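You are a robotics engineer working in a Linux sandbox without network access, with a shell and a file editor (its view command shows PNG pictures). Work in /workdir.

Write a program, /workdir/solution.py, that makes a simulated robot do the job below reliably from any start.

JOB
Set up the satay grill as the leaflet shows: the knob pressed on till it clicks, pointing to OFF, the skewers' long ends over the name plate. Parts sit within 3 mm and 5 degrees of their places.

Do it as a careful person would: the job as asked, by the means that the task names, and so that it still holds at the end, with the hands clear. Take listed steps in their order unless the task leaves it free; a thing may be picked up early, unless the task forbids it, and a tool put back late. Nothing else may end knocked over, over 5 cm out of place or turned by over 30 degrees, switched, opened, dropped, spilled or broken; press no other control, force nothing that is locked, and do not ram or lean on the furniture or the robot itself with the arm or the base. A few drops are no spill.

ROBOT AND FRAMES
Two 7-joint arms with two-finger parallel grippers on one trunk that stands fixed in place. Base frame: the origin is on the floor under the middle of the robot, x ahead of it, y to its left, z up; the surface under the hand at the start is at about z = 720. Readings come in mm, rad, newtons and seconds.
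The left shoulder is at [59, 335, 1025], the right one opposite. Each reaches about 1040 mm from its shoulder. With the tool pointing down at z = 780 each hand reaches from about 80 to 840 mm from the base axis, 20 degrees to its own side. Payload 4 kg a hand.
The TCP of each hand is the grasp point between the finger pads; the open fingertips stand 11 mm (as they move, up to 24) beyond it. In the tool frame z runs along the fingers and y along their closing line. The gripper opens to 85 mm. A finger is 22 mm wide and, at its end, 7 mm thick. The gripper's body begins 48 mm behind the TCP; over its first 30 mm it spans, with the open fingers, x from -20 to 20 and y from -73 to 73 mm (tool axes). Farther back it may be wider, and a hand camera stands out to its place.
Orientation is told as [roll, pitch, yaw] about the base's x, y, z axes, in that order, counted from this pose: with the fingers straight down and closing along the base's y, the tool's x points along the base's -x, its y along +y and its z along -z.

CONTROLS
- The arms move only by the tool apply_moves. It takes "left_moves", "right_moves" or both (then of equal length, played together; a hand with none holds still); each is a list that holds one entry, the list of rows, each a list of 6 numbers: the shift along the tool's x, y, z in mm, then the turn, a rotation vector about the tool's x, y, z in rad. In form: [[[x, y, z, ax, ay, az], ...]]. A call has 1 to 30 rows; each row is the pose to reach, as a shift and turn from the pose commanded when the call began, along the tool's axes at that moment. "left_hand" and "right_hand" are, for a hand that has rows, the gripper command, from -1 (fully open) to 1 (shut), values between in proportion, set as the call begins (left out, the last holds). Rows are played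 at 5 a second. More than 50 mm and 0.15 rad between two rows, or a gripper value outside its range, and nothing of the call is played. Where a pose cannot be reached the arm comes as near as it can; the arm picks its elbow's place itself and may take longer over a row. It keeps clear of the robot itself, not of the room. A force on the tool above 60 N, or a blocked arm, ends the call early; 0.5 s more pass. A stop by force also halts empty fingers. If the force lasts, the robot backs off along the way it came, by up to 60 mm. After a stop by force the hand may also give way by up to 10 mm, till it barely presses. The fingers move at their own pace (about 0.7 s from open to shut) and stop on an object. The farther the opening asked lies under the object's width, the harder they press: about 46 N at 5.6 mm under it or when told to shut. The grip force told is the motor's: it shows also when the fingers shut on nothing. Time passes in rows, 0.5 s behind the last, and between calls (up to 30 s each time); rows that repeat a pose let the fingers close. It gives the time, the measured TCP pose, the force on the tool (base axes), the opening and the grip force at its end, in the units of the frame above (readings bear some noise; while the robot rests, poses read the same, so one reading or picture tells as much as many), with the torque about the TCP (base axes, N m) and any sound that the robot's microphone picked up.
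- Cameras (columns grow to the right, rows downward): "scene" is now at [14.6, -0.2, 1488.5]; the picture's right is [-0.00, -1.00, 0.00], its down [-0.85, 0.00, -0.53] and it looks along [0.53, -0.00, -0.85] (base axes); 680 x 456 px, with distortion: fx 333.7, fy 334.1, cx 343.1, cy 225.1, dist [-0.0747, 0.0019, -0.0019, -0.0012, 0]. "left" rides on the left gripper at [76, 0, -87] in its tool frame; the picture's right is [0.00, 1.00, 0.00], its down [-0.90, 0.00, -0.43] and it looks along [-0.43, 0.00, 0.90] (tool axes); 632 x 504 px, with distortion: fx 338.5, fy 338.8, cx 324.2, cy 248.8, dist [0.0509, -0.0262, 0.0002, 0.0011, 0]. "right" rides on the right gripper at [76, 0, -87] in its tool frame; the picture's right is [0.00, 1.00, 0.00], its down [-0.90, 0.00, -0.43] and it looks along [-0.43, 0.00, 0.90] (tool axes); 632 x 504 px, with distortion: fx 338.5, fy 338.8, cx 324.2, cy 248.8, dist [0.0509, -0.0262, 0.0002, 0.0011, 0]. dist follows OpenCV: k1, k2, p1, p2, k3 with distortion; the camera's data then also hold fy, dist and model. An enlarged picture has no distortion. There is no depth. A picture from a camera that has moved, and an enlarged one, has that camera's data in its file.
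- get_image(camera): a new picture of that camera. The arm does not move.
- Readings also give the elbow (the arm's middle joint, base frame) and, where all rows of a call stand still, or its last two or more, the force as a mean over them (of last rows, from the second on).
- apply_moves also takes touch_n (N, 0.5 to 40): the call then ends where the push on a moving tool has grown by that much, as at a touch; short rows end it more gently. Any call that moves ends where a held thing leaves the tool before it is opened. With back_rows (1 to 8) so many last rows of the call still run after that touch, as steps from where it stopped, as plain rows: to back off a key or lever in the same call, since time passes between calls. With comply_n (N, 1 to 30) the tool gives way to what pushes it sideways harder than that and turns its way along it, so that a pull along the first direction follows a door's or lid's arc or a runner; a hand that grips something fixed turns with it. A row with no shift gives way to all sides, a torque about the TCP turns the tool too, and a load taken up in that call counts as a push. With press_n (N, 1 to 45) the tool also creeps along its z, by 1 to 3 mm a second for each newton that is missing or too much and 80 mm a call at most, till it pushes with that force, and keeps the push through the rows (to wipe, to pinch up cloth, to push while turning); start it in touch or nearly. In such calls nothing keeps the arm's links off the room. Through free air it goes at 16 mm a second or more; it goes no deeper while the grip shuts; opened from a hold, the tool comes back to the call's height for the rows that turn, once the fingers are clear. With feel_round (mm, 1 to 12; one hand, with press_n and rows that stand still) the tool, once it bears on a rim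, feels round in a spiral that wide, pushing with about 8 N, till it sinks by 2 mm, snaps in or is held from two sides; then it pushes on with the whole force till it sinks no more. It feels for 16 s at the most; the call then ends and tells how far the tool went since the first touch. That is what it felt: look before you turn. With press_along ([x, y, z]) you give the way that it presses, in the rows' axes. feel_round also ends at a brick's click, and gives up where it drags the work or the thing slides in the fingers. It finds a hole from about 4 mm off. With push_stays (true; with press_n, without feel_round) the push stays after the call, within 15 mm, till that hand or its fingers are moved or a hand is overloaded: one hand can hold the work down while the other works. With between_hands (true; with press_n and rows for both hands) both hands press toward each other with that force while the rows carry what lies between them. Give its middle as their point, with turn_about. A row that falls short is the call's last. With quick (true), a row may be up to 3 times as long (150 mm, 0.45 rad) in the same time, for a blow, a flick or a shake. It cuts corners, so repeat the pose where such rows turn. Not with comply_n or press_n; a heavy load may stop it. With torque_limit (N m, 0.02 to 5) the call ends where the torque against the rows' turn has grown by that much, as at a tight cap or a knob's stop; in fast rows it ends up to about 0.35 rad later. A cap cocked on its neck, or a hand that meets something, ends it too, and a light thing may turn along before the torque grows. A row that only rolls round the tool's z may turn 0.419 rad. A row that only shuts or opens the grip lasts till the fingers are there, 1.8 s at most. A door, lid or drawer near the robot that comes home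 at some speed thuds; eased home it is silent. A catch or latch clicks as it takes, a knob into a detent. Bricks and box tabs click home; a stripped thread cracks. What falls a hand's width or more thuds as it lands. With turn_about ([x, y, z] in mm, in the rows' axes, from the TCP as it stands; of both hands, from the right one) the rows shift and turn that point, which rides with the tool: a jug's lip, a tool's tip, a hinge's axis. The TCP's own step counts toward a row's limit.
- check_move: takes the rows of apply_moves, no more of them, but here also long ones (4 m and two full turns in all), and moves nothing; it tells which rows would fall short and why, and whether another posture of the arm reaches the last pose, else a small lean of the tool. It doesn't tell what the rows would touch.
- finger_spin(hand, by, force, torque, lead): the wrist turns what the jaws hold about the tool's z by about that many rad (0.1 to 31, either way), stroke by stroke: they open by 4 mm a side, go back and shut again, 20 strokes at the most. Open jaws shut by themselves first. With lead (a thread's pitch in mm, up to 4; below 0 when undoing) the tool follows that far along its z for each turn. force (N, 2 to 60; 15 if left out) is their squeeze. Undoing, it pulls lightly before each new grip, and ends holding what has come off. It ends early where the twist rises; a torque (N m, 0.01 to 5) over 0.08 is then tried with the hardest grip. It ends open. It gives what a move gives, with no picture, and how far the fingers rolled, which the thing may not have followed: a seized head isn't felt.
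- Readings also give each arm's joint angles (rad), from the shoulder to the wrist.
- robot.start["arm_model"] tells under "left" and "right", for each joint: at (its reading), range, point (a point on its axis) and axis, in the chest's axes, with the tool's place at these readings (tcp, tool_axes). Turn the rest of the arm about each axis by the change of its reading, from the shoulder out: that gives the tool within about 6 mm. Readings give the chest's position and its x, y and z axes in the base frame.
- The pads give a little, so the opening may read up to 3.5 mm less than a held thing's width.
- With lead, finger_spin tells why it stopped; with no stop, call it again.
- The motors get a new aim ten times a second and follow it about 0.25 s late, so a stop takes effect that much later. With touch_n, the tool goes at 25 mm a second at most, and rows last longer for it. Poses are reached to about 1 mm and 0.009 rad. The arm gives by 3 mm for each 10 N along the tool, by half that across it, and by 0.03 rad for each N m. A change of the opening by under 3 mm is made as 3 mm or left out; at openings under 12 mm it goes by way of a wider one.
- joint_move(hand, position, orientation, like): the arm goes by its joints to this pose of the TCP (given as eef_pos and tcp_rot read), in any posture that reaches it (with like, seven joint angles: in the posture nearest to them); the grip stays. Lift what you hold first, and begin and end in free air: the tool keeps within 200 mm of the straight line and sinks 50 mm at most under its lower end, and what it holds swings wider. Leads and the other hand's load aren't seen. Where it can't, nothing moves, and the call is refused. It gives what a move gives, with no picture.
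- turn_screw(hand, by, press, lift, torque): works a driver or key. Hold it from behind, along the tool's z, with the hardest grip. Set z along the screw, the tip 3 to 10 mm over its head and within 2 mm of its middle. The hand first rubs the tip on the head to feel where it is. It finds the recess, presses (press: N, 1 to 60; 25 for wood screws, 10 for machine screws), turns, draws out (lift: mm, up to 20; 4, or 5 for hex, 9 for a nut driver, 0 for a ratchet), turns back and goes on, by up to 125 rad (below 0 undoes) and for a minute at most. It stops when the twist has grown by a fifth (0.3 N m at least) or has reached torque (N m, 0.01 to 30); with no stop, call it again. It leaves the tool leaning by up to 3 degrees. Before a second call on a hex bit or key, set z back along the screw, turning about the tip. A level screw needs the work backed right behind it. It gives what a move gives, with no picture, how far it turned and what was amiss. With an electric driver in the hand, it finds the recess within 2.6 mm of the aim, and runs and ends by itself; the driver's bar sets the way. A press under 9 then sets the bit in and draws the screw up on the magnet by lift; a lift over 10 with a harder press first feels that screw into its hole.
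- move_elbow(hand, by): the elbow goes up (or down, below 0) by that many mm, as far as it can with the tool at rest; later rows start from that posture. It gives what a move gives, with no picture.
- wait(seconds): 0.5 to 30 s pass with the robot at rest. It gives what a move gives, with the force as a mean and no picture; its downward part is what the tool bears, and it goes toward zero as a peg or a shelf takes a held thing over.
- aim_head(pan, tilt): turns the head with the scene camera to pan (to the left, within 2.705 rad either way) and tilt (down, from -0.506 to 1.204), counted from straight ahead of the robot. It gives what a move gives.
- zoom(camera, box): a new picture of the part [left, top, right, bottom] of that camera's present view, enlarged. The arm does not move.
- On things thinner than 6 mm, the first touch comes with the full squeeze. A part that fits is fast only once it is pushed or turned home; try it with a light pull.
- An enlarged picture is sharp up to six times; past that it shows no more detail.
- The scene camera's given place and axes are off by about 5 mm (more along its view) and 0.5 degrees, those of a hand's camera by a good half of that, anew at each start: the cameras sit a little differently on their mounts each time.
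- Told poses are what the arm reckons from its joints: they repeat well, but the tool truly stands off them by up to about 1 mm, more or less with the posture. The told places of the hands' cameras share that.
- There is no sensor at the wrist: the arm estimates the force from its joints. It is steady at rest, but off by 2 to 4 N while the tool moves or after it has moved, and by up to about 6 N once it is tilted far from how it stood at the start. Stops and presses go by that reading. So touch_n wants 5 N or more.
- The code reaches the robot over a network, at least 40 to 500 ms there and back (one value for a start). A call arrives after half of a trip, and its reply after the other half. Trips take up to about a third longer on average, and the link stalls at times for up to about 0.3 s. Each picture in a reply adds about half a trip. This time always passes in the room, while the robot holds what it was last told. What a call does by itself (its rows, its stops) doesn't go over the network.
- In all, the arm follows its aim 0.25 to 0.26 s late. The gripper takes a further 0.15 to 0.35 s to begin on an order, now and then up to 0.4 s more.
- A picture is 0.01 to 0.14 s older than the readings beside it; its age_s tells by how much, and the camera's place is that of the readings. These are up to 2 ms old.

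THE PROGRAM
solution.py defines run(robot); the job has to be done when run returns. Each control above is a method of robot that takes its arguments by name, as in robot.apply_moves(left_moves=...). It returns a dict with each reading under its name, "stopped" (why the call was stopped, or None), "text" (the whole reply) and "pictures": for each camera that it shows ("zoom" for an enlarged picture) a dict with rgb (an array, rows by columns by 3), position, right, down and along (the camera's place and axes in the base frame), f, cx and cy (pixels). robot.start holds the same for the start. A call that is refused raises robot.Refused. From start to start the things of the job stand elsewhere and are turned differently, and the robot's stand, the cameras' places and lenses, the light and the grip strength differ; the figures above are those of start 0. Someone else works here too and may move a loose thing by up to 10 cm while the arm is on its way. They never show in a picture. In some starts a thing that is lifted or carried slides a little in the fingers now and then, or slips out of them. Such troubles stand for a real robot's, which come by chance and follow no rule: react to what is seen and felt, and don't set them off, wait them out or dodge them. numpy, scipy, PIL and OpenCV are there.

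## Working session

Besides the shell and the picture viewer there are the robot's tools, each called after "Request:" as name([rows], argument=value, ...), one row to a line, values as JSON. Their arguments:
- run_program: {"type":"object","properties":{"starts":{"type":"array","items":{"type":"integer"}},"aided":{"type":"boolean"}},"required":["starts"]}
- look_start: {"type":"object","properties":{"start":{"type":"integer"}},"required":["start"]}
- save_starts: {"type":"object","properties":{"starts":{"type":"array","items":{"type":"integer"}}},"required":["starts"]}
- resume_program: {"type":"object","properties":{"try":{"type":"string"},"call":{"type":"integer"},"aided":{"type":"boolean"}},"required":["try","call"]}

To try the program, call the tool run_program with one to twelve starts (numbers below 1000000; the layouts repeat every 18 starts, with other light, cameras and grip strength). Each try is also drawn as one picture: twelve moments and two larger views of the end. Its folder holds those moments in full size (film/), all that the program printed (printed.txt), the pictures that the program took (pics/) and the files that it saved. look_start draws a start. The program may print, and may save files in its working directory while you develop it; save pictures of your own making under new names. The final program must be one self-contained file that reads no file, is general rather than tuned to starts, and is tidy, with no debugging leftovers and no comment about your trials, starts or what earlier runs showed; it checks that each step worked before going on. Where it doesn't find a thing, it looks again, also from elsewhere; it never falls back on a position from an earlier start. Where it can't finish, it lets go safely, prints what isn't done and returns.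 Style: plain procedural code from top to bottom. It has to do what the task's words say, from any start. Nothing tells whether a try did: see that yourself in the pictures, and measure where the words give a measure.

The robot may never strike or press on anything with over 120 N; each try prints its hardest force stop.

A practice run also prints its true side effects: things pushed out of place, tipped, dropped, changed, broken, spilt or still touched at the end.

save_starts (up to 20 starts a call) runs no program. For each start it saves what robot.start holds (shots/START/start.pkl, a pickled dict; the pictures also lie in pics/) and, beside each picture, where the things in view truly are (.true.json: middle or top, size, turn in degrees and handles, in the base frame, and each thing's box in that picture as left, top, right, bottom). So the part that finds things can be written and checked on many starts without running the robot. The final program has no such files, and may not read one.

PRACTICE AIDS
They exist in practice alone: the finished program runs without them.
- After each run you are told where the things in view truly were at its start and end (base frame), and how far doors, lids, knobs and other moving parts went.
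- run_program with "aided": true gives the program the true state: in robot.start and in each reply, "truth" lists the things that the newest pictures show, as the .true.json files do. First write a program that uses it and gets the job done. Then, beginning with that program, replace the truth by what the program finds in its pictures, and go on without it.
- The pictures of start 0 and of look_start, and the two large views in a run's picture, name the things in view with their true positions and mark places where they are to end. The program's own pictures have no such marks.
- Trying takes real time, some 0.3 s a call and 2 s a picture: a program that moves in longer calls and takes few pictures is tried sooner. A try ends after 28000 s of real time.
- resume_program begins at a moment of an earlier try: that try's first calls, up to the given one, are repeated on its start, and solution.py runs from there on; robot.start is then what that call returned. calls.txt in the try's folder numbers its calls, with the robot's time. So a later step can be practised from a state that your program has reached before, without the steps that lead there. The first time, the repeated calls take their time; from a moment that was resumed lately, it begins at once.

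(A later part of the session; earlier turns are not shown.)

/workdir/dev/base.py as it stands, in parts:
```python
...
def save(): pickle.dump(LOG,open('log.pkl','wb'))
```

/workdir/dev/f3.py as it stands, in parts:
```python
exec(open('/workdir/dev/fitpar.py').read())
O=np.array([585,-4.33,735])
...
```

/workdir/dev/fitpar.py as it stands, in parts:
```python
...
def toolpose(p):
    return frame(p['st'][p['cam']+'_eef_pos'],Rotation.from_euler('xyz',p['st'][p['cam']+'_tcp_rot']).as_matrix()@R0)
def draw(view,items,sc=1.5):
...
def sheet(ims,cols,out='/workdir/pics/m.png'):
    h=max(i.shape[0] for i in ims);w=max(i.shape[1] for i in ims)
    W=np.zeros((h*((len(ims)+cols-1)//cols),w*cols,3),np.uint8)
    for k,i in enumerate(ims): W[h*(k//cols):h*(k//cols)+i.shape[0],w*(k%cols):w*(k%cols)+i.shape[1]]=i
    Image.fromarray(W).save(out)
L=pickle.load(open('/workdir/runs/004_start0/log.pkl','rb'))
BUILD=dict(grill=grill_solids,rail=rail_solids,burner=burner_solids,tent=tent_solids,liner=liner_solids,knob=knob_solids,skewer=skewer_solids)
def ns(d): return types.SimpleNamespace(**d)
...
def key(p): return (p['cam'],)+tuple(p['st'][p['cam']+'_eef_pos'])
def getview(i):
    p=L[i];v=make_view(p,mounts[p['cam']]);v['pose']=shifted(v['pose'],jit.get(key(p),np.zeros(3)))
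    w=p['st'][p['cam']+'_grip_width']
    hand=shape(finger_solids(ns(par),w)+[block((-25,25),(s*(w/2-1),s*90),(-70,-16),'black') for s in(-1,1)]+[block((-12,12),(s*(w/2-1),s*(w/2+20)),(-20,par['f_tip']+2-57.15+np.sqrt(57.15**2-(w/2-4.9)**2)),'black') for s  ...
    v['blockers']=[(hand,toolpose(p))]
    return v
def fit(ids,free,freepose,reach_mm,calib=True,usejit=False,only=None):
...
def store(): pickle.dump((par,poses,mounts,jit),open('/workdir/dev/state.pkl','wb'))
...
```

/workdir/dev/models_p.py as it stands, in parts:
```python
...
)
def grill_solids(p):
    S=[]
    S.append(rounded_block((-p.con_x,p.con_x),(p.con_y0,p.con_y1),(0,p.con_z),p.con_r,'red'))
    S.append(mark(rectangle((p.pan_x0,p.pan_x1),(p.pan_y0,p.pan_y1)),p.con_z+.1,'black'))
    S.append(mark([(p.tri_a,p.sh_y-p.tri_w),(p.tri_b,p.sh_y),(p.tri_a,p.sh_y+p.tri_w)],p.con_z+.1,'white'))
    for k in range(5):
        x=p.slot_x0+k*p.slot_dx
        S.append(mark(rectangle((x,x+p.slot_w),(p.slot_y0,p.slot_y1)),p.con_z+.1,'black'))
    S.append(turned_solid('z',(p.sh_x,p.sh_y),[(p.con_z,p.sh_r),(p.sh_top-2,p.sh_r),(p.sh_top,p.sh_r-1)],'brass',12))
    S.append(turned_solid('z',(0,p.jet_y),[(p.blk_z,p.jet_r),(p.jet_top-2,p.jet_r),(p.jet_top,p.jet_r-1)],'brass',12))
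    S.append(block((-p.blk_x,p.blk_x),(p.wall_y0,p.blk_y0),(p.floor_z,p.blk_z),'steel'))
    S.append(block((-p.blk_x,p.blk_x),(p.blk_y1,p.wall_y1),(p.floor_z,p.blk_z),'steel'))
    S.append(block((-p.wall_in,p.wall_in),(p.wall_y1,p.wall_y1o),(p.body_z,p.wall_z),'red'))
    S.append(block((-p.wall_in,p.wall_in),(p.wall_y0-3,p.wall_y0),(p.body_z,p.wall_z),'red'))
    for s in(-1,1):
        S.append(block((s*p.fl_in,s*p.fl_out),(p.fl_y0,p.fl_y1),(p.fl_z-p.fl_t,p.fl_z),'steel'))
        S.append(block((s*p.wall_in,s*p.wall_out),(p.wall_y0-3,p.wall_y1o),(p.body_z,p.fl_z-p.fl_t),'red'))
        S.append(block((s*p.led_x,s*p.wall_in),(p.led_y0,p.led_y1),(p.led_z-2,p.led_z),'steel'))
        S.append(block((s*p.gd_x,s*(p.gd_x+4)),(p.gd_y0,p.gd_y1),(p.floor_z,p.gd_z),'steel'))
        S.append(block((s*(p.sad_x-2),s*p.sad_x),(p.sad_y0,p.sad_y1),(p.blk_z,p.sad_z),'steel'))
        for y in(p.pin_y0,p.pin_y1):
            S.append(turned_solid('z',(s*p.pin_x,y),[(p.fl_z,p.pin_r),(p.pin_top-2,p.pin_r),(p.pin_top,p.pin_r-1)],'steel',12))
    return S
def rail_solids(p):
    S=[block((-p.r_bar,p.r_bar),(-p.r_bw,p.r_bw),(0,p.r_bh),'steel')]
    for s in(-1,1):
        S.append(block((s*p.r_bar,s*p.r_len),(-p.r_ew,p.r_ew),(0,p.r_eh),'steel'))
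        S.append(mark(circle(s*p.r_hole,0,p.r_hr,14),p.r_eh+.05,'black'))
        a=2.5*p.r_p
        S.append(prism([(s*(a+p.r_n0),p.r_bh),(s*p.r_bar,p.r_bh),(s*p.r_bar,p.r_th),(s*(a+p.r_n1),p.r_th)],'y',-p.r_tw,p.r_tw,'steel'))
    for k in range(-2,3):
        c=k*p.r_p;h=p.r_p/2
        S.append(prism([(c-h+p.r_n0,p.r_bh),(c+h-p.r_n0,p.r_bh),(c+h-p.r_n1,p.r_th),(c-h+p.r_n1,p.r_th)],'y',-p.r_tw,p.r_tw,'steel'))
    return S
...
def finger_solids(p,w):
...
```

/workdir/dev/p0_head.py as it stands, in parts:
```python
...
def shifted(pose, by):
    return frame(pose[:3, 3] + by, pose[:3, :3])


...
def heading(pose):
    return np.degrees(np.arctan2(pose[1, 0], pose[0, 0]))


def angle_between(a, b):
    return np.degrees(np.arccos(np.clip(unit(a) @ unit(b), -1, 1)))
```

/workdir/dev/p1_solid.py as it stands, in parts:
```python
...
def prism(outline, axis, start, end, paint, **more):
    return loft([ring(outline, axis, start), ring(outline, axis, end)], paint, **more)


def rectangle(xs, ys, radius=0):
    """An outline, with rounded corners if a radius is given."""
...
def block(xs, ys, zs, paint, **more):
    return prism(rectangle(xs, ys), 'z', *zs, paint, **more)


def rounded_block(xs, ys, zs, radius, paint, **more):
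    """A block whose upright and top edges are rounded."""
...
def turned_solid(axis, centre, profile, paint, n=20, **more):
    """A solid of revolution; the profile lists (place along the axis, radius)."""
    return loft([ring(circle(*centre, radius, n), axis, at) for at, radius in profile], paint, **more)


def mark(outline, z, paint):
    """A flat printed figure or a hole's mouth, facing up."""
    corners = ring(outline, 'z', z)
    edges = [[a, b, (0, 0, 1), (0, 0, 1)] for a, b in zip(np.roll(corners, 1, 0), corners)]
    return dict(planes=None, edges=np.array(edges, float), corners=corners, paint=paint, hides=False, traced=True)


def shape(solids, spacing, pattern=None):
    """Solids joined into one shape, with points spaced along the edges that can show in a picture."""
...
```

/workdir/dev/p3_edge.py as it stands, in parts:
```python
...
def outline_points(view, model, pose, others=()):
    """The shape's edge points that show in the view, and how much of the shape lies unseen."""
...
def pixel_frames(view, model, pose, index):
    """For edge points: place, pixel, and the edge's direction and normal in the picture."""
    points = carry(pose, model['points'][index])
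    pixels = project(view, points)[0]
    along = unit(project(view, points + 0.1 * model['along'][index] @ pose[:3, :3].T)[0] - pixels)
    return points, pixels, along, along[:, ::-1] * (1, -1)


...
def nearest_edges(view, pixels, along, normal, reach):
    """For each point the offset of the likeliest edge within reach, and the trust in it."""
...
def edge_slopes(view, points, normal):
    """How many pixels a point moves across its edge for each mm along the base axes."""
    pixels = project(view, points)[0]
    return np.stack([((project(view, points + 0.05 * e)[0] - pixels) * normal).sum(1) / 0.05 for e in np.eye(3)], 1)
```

View /workdir/pics/m.png

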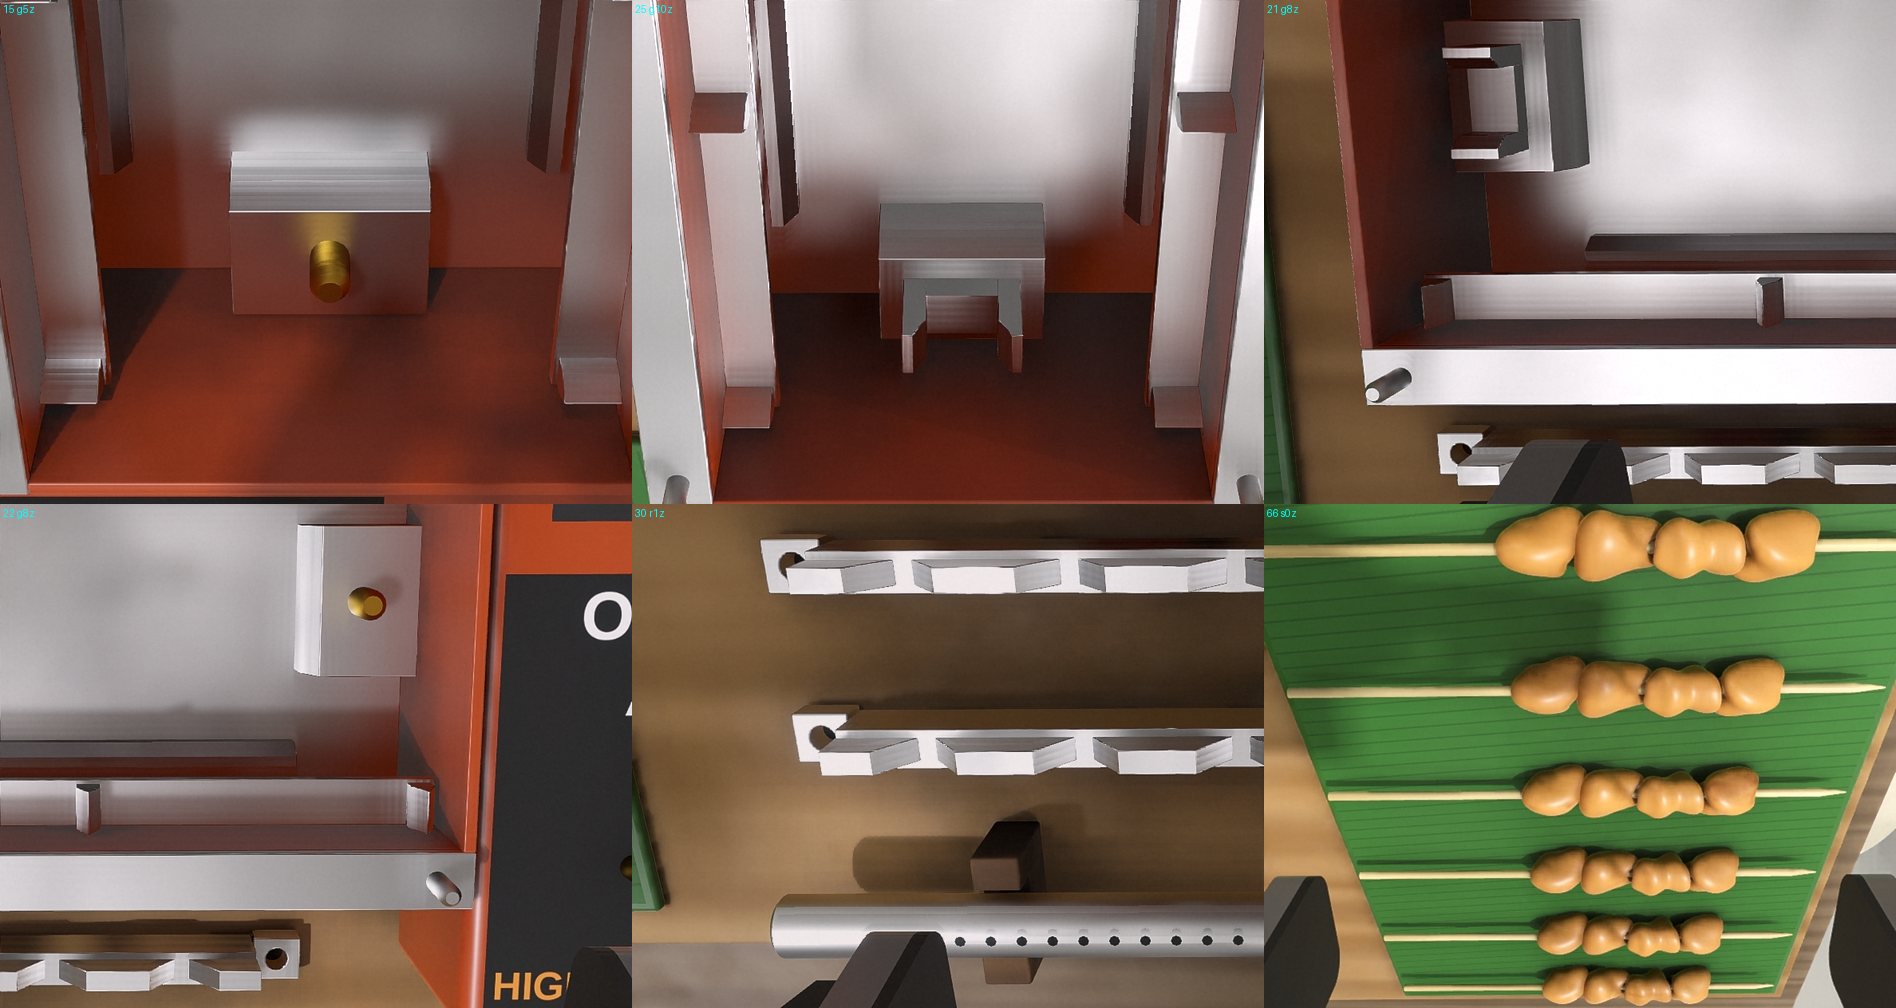

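```bash
cd /workdir; export OMP_NUM_THREADS=1 OPENBLAS_NUM_THREADS=1; python3 - <<'E'
import re
s=open('dev/models_p.py').read()
a=s.index('def grill_solids');b=s.index('def rail_solids')
s=s[:a]+'''PAR.update(fl_y=133,pin_y=124,wall_y=130,con_b=10,led_t=3,dv_w=3,dv_z=68,gd_y=100,gd_top=28,blk_y=100,blk_yt=104.5,blk_zc=30)
def grill_solids(p):
    S=[]
    S.append(rounded_block((-p.con_x,p.con_x),(p.con_y0,p.con_y1),(p.con_b,p.con_z),p.con_r,'red'))
    S.append(mark(rectangle((p.pan_x0,p.pan_x1),(p.pan_y0,p.pan_y1)),p.con_z+.1,'black'))
    S.append(mark([(p.tri_a,p.sh_y-p.tri_w),(p.tri_b,p.sh_y),(p.tri_a,p.sh_y+p.tri_w)],p.con_z+.1,'white'))
    for k in range(5):
        x=p.slot_x0+k*p.slot_dx
        S.append(mark(rectangle((x,x+p.slot_w),(p.slot_y0,p.slot_y1)),p.con_z+.1,'black'))
    S.append(turned_solid('z',(p.sh_x,p.sh_y),[(p.con_z,p.sh_r),(p.sh_top-2,p.sh_r),(p.sh_top,p.sh_r-1)],'brass',12))
    S.append(turned_solid('z',(0,p.jet_y),[(p.blk_z,p.jet_r),(p.jet_top-3,p.jet_r),(p.jet_top,p.jet_r-1.5)],'brass',12))
    S.append(block((-p.wall_in,p.wall_in),(-p.wall_y,p.wall_y),(p.body_z,p.floor_z),'steel'))
    for s in(-1,1):
        S.append(prism([(s*p.wall_y,p.floor_z),(s*p.blk_y,p.floor_z),(s*p.blk_y,p.blk_zc),(s*p.blk_yt,p.blk_z),(s*p.wall_y,p.blk_z)],'x',-p.blk_x,p.blk_x,'steel'))
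        S.append(block((-p.wall_in,p.wall_in),(s*p.wall_y,s*p.fl_y),(p.body_z,p.wall_z),'red'))
        S.append(block((s*p.fl_in,s*p.fl_out),(-p.fl_y,p.fl_y),(p.fl_z-p.fl_t,p.fl_z),'steel'))
        S.append(block((s*p.wall_in,s*p.wall_out),(-p.fl_y,p.fl_y),(p.body_z,p.fl_z-p.fl_t),'red'))
        S.append(block((s*p.led_x,s*p.wall_in),(-p.wall_y,p.wall_y),(p.led_z-p.led_t,p.led_z),'steel'))
        S.append(prism([(s*p.gd_x,p.floor_z),(s*(p.gd_x+6),p.floor_z),(s*(p.gd_x+6),p.gd_top),(s*(p.gd_x+4),p.gd_top),(s*p.gd_x,p.floor_z+3)],'y',-p.gd_y,p.gd_y,'steel',traced=False))
        S.append(block((s*9,s*p.sad_x),(p.sad_y0,p.sad_y1),(p.blk_z,p.sad_z),'steel',traced=False))
        for y in(-126,-42,42,126):
            S.append(prism([(y-p.dv_w,p.led_z),(y+p.dv_w,p.led_z),(y+p.dv_w,p.led_z+4),(y,p.dv_z),(y-p.dv_w,p.led_z+4)],'x',s*(p.led_x+1),s*p.wall_in,'steel'))
        for y in(-p.pin_y,p.pin_y):
            S.append(turned_solid('z',(s*p.pin_x,y),[(p.fl_z,p.pin_r),(p.pin_top-2,p.pin_r),(p.pin_top,p.pin_r-1)],'steel',12))
    return S
'''+s[b:]
open('dev/models_p.py','w').write(s)
E
cat > dev/f4.py <<'E'
exec(open('/workdir/dev/fitpar.py').read())
poses[0][1][1,3]=-4.33
for k in 'con_y0 con_y1 pan_y0 pan_y1 sh_y slot_y0 slot_y1 jet_y sad_y0 sad_y1'.split(): par[k]+=4.33
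par.update(wall_in=55,wall_out=58,floor_z=19.7,body_z=12,con_r=5,con_x=105,con_y0=-211,con_y1=-134,b_z=3,b_end=-124.5,b_h0=94.5,fl_t=3,gd_x=40.5)
ids=[i for i,p in enumerate(L) if (i<57 or i>62) and i not in(53,54,55,50)]
free=[k for k in par if not k.startswith(('f_','div','s_m','sad','gd','r_','t_','k_')) and k not in('t_t','l_t')]
def fp(k,j): return [5,5,1e12,1e12,1e12,1e5] if k!='knob' else [1,1,1,100,100,100]
for r in(2,1.5,1.5,1,1,.7,.5):
    fit(ids,free,fp,r,usejit=True)
store()
print({k:round(float(par[k]),2) for k in free})
for k,T in poses: print(k,T[:3,3].round(2),round(heading(T),2),round(angle_between(T[:3,2],(0,0,1)),1))
# fingers
fids=[56,57,58,59,60,61,62,0,11,43,52,40,63,67,68]
ff=['f_w','f_t','f_tip','f_len','f_c','f_in','f_r']
for r in (2,1.5,1,1,.7,.5,.5):
    H=np.zeros((7+6,7+6));g=np.zeros(13)
    for i in fids:
        if L[i]['cam']!='right': continue
        v=getview(i);v['blockers']=[];w=L[i]['st'][L[i]['cam']+'_grip_width'];T=toolpose(L[i]);T=shifted(T,jit.get(key(L[i]),np.zeros(3)))
        m=shape(finger_solids(ns(par),w),1);idx=outline_points(v,m,T)
        if len(idx)<5: continue
        X,u,t,n=pixel_frames(v,m,T,idx);sl=edge_slopes(v,X,n);sc=np.median(np.linalg.norm(sl,axis=1));reach=max(1.2,r*sc)
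        off,tr=nearest_edges(v,u,t,n,reach);wt=tr/(1+(off/(reach*.5))**2)**2/(1+(sc*.3)**2)
        J=np.zeros((len(idx),13))
        for a,nm in enumerate(ff):
            q=dict(par);q[nm]+=.02;d=(shape(finger_solids(ns(q),w),1,m['pattern'])['points']-m['points'])/.02
            J[:,a]=((d[idx]@T[:3,:3].T)*sl).sum(1)
        FO=globals().setdefault('FO',np.zeros(3))
        J[:,7:9]=(sl@T[:3,:3])[:,:2];off=off-J[:,7:10]@FO
        H+=J.T@(J*wt[:,None]);g+=J.T@(wt*off)
    x=np.linalg.solve(H+np.eye(13),g)
    for a,nm in enumerate(ff): par[nm]+=x[a]
    FO+=x[7:10]
    print({k:round(float(par[k]),2) for k in ff},FO.round(2))
ims=[]
for i in (56,60,43):
    v=getview(i);v['blockers']=[];w=L[i]['st'][L[i]['cam']+'_grip_width'];ims.append(draw(v,[(shape(finger_solids(ns(par),w),1.5),toolpose(L[i]))],1))
M={k:shape(b(ns(par)),1.5) for k,b in BUILD.items()}
ims+=[draw(getview(i),[(M[k],T) for k,T in poses],1) for i in(4,37,15)]
sheet(ims,3)
E
time python3 dev/f4.py
python3 - <<'E'
import cv2,numpy as np
from PIL import Image
a=np.array(Image.open('/workdir/runs/002_start0/pics/008_zoom.png').convert('RGB'))
c=cv2.resize(a[150:380,150:540],None,fx=4,fy=4,interpolation=cv2.INTER_CUBIC)
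Image.fromarray(c).save('/workdir/pics/m2.png')
E
```

```text
2 {'grill': 0.3, 'rail': 0.28, 'burner': 0.61, 'tent': 0.21, 'liner': 0.25, 'skewer': 0.15, 'knob': 0.24} [-1.8264e+00 -1.5474e+00  7.3610e-01 -4.0000e-03 -7.0000e-04 -1.0000e-04]
1.5 {'grill': 0.26, 'rail': 0.27, 'burner': 0.35, 'tent': 0.2, 'liner': 0.24, 'skewer': 0.15, 'knob': 0.23} [-1.8213e+00 -1.5270e+00  7.4500e-01 -3.9000e-03 -7.0000e-04 -1.0000e-04]
1.5 {'grill': 0.25, 'rail': 0.27, 'burner': 0.29, 'tent': 0.2, 'liner': 0.23, 'skewer': 0.15, 'knob': 0.23} [-1.8182e+00 -1.5127e+00  7.4440e-01 -3.9000e-03 -7.0000e-04 -1.0000e-04]
1 {'grill': 0.24, 'rail': 0.27, 'burner': 0.21, 'tent': 0.21, 'liner': 0.23, 'skewer': 0.15, 'knob': 0.23} [-1.8291e+00 -1.5132e+00  7.3940e-01 -3.9000e-03 -7.0000e-04 -1.0000e-04]
1 {'grill': 0.24, 'rail': 0.27, 'burner': 0.2, 'tent': 0.2, 'liner': 0.23, 'skewer': 0.15, 'knob': 0.23} [-1.8369e+00 -1.5093e+00  7.3430e-01 -3.9000e-03 -7.0000e-04 -1.0000e-04]
0.7 {'grill': 0.24, 'rail': 0.26, 'burner': 0.2, 'tent': 0.2, 'liner': 0.23, 'skewer': 0.15, 'knob': 0.22} [-1.8540e+00 -1.5151e+00  7.2590e-01 -3.9000e-03 -7.0000e-04 -1.0000e-04]
0.5 {'grill': 0.24, 'rail': 0.26, 'burner': 0.2, 'tent': 0.2, 'liner': 0.22, 'skewer': 0.15, 'knob': 0.22} [-1.8703e+00 -1.5170e+00  7.1840e-01 -3.9000e-03 -6.0000e-04 -0.0000e+00]
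{'fl_in': 55.11, 'fl_out': 69.02, 'fl_y0': -137.53, 'fl_y1': 128.89, 'fl_z': 84.67, 'fl_t': 2.52, 'pin_x': 61.98, 'pin_y0': -128.53, 'pin_y1': 119.88, 'pin_r': 2.52, 'pin_top': 97.84, 'con_x': 104.45, 'con_y0': -210.81, 'con_y1': -133.54, 'con_z': 79.79, 'con_r': 4.36, 'pan_x0': -99.45, 'pan_x1': 9.92, 'pan_y0': -205.87, 'pan_y1': -138.3, 'sh_x': -59.84, 'sh_y': -172.22, 'sh_r': 2.98, 'sh_top': 91.72, 'tri_a': -23.17, 'tri_b': -11.23, 'tri_w': 4.41, 'slot_x0': 22.1, 'slot_dx': 14.06, 'slot_w': 3.9, 'slot_y0': -195.87, 'slot_y1': -148.22, 'wall_in': 55.01, 'wall_out': 58.04, 'wall_y0': -134.34, 'wall_y1': 125.86, 'wall_y1o': 128.7, 'wall_z': 84.73, 'floor_z': 19.79, 'body_z': 11.77, 'led_x': 42.98, 'led_z': 57.68, 'led_y0': -127.6, 'led_y1': 119.18, 'jet_y': -115.08, 'jet_r': 3.96, 'jet_top': 47.91, 'blk_x': 19.9, 'blk_z': 35.72, 'blk_y0': -104.83, 'blk_y1': 99.73, 'b_r': 8.02, 'b_end': -123.93, 'b_cap': 114.35, 'b_cr': 9.45, 'b_c0': -11.44, 'b_c1': 10.36, 'b_z': 2.44, 'b_h0': 94.44, 'b_dh': 7.51, 'b_hr': 1.32, 'l_l': 99.2, 'l_w': 39.13, 'l_h': 9.9, 'l_r': 5.76, 'l_l0': 98.04, 'l_w0': 37.86, 'l_fl': 39.34, 'l_fw': 5.74, 'l_fh': 17.46, 's_r': 1.75, 's_a': 94.26, 's_b': -99.15, 's_tip': -86.4, 'fl_y': 132.99, 'pin_y': 124.14, 'wall_y': 130.03, 'con_b': 13.71, 'led_t': 2.67, 'dv_w': 2.92, 'dv_z': 68.01, 'blk_y': 100.11, 'blk_yt': 104.23, 'blk_zc': 28.31}
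grill [584.92  -4.31 735.  ] 0.01 0.0
rail [475.89  20.65 735.  ] -89.98 0.0
rail [432.88  20.63 735.  ] -89.98 0.0
burner [388.88  29.94 756.  ] -89.96 0.0
tent [ 535.19 -300.35  735.  ] 0.04 0.0
tent [ 645.25 -300.23  735.  ] 0.06 0.0
liner [ 581.43 -441.49  735.  ] 168.23 0.0
knob [ 364.9  -142.3   730.28] -146.06 38.1
skewer [409.65 300.15 748.  ] -89.95 0.0
skewer [459.67 300.1  748.  ] -89.96 0.0
skewer [509.74 300.09 748.  ] -89.95 0.0
skewer [559.8  300.09 748.  ] -89.97 0.0
skewer [609.91 300.06 748.  ] -89.96 0.0
skewer [659.99 300.04 748.  ] -90.0 0.0
{'f_w': 11.04, 'f_t': 6.49, 'f_tip': 24.06, 'f_len': 38.58, 'f_c': 5.64, 'f_in': -0.07, 'f_r': 4.08} [ 0.57 -0.04  0.  ]
{'f_w': 10.91, 'f_t': 6.53, 'f_tip': 24.31, 'f_len': 39.15, 'f_c': 5.81, 'f_in': -0.06, 'f_r': 4.19} [ 0.36 -0.    0.  ]
{'f_w': 10.81, 'f_t': 6.63, 'f_tip': 24.51, 'f_len': 39.41, 'f_c': 5.82, 'f_in': -0.03, 'f_r': 4.07} [0.19 0.02 0.  ]
{'f_w': 10.76, 'f_t': 6.66, 'f_tip': 24.57, 'f_len': 39.56, 'f_c': 5.88, 'f_in': -0.02, 'f_r': 4.06} [0.2  0.01 0.  ]
{'f_w': 10.72, 'f_t': 6.7, 'f_tip': 24.68, 'f_len': 39.64, 'f_c': 5.83, 'f_in': -0.01, 'f_r': 4.0} [0.11 0.02 0.  ]
{'f_w': 10.7, 'f_t': 6.73, 'f_tip': 24.78, 'f_len': 39.71, 'f_c': 5.79, 'f_in': 0.01, 'f_r': 3.97} [0.05 0.02 0.  ]
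{'f_w': 10.68, 'f_t': 6.74, 'f_tip': 24.84, 'f_len': 39.77, 'f_c': 5.77, 'f_in': 0.01, 'f_r': 3.96} [0.06 0.01 0.  ]
real	1m27.455s
user	1m26.502s
sys	0m0.724s
```

View /workdir/pics/m.png

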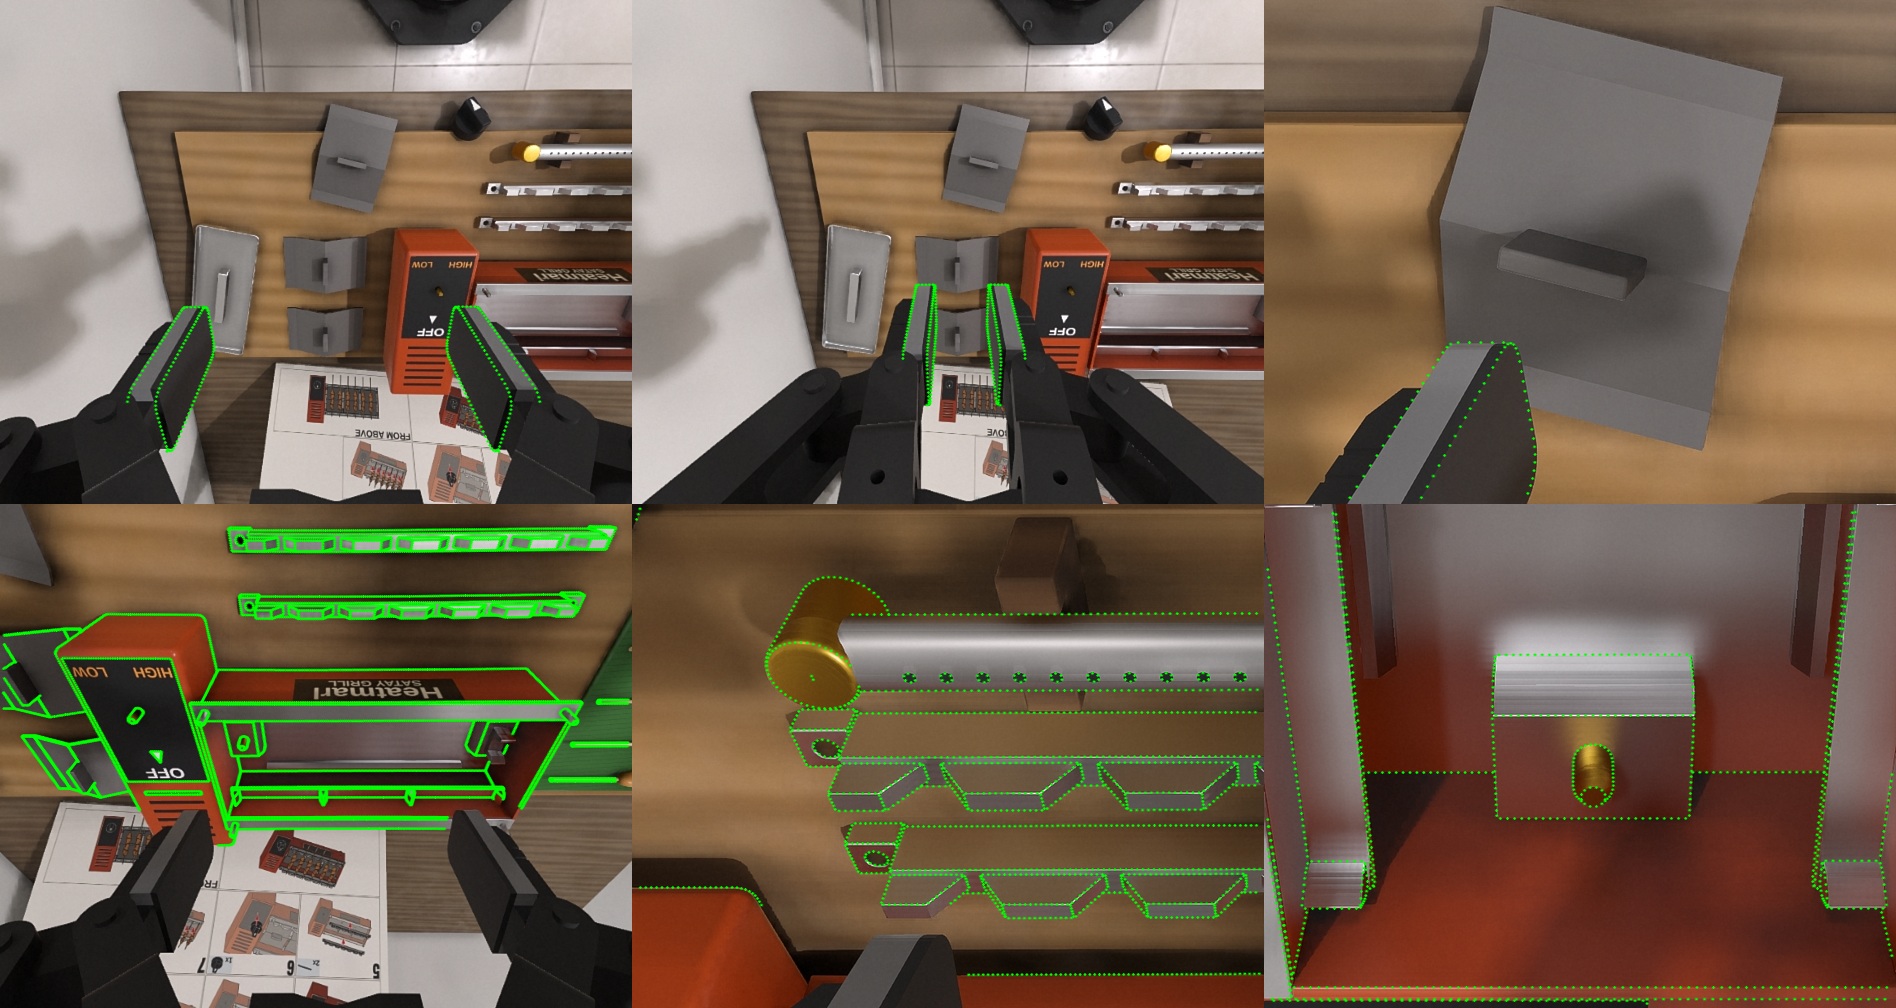

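View /workdir/pics/m2.png

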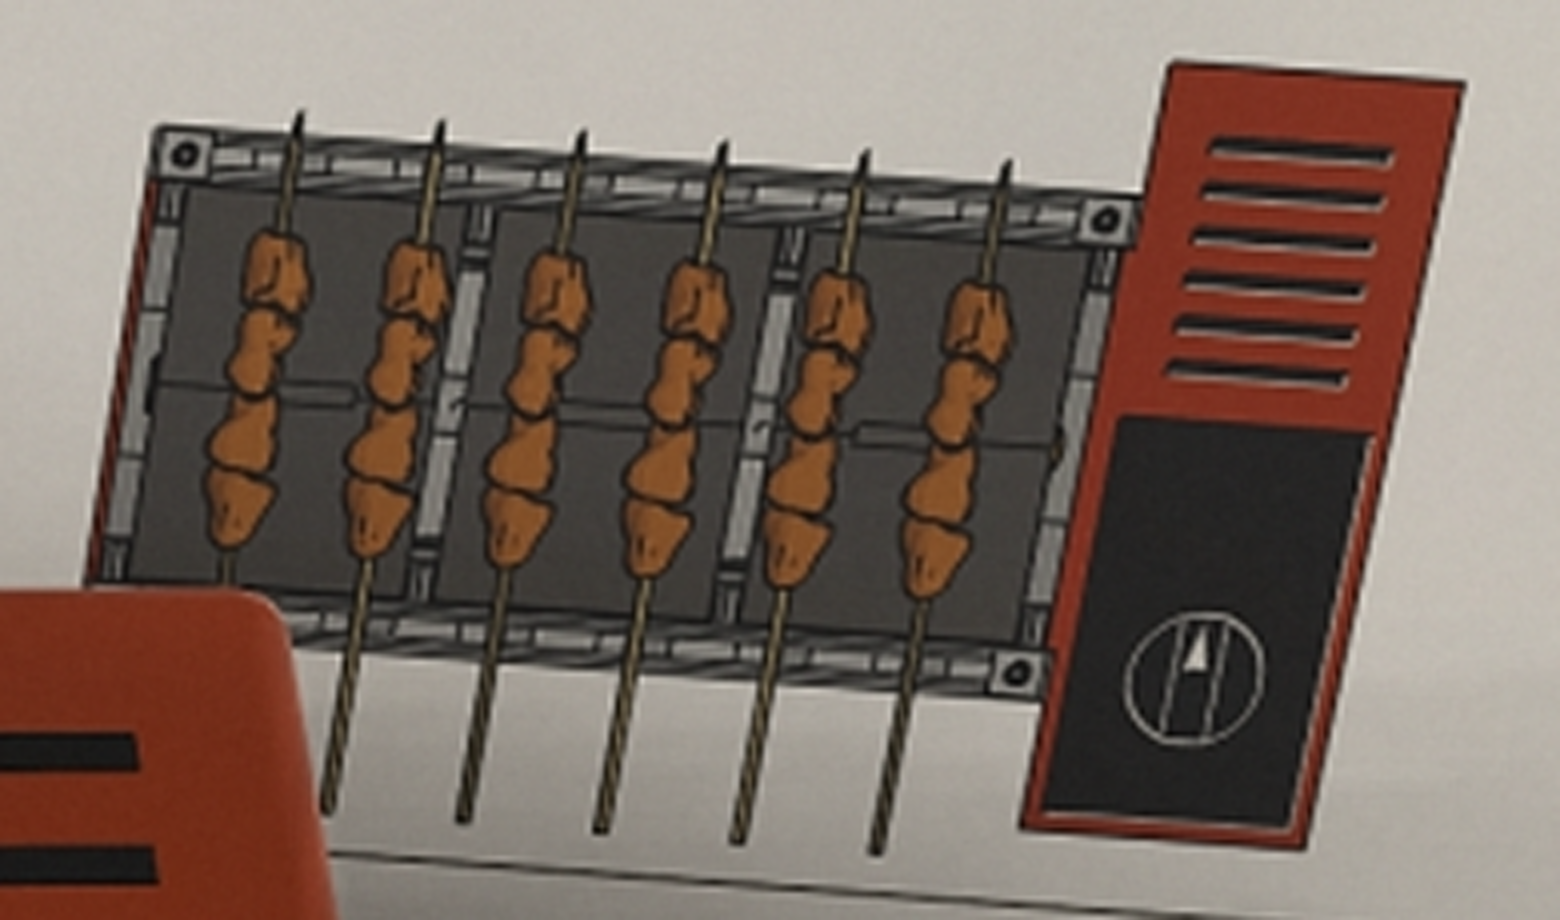

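```bash
cd /workdir; python3 - <<'E'
import cv2,numpy as np
px=np.array([(184,155),(1105,220),(1018,672),(1170,62),(1466,82),(1305,849),(1022,827),(152,124),(1194,679)],float)
w=np.array([(62,124),(62,-124),(-62,-124),(105,-133),(105,-211),(-105,-211),(-105,-133),(69,133),(-60,-172)],float)
H,_=cv2.findHomography(px,w)
f=lambda p:cv2.perspectiveTransform(np.array([p],float),H)[0].round(1)
print(f(px)-w)
print('ends',f([(328,814),(463,823),(600,833),(737,843),(876,854)]))
print('tips',f([(300,111),(441,120),(583,130),(724,141),(867,149),(1009,159)]))
print('meat',f([(228,549),(643,578),(921,599),(283,232),(705,264),(987,283)]))
E
```

```text
[[-0.3 -0.4]
 [ 0.2  0. ]
 [ 0.2  0. ]
 [-0.2  0. ]
 [ 0.1 -0.1]
 [-0.1 -0.1]
 [ 0.  -0.2]
 [ 0.3  0.4]
 [-0.1  0.3]]
ends [[-116.6   57.6]
 [-116.2   20. ]
 [-116.   -18.2]
 [-115.8  -56.2]
 [-115.9  -94.8]]
tips [[ 75.6  94.3]
 [ 75.9  56.4]
 [ 76.   18.2]
 [ 75.7 -19.6]
 [ 76.4 -57.8]
 [ 76.4 -95.7]]
meat [[-44.4  96.2]
 [-43.7 -18. ]
 [-43.7 -94.1]
 [ 43.   94. ]
 [ 42.7 -20.2]
 [ 43.2 -96. ]]
```

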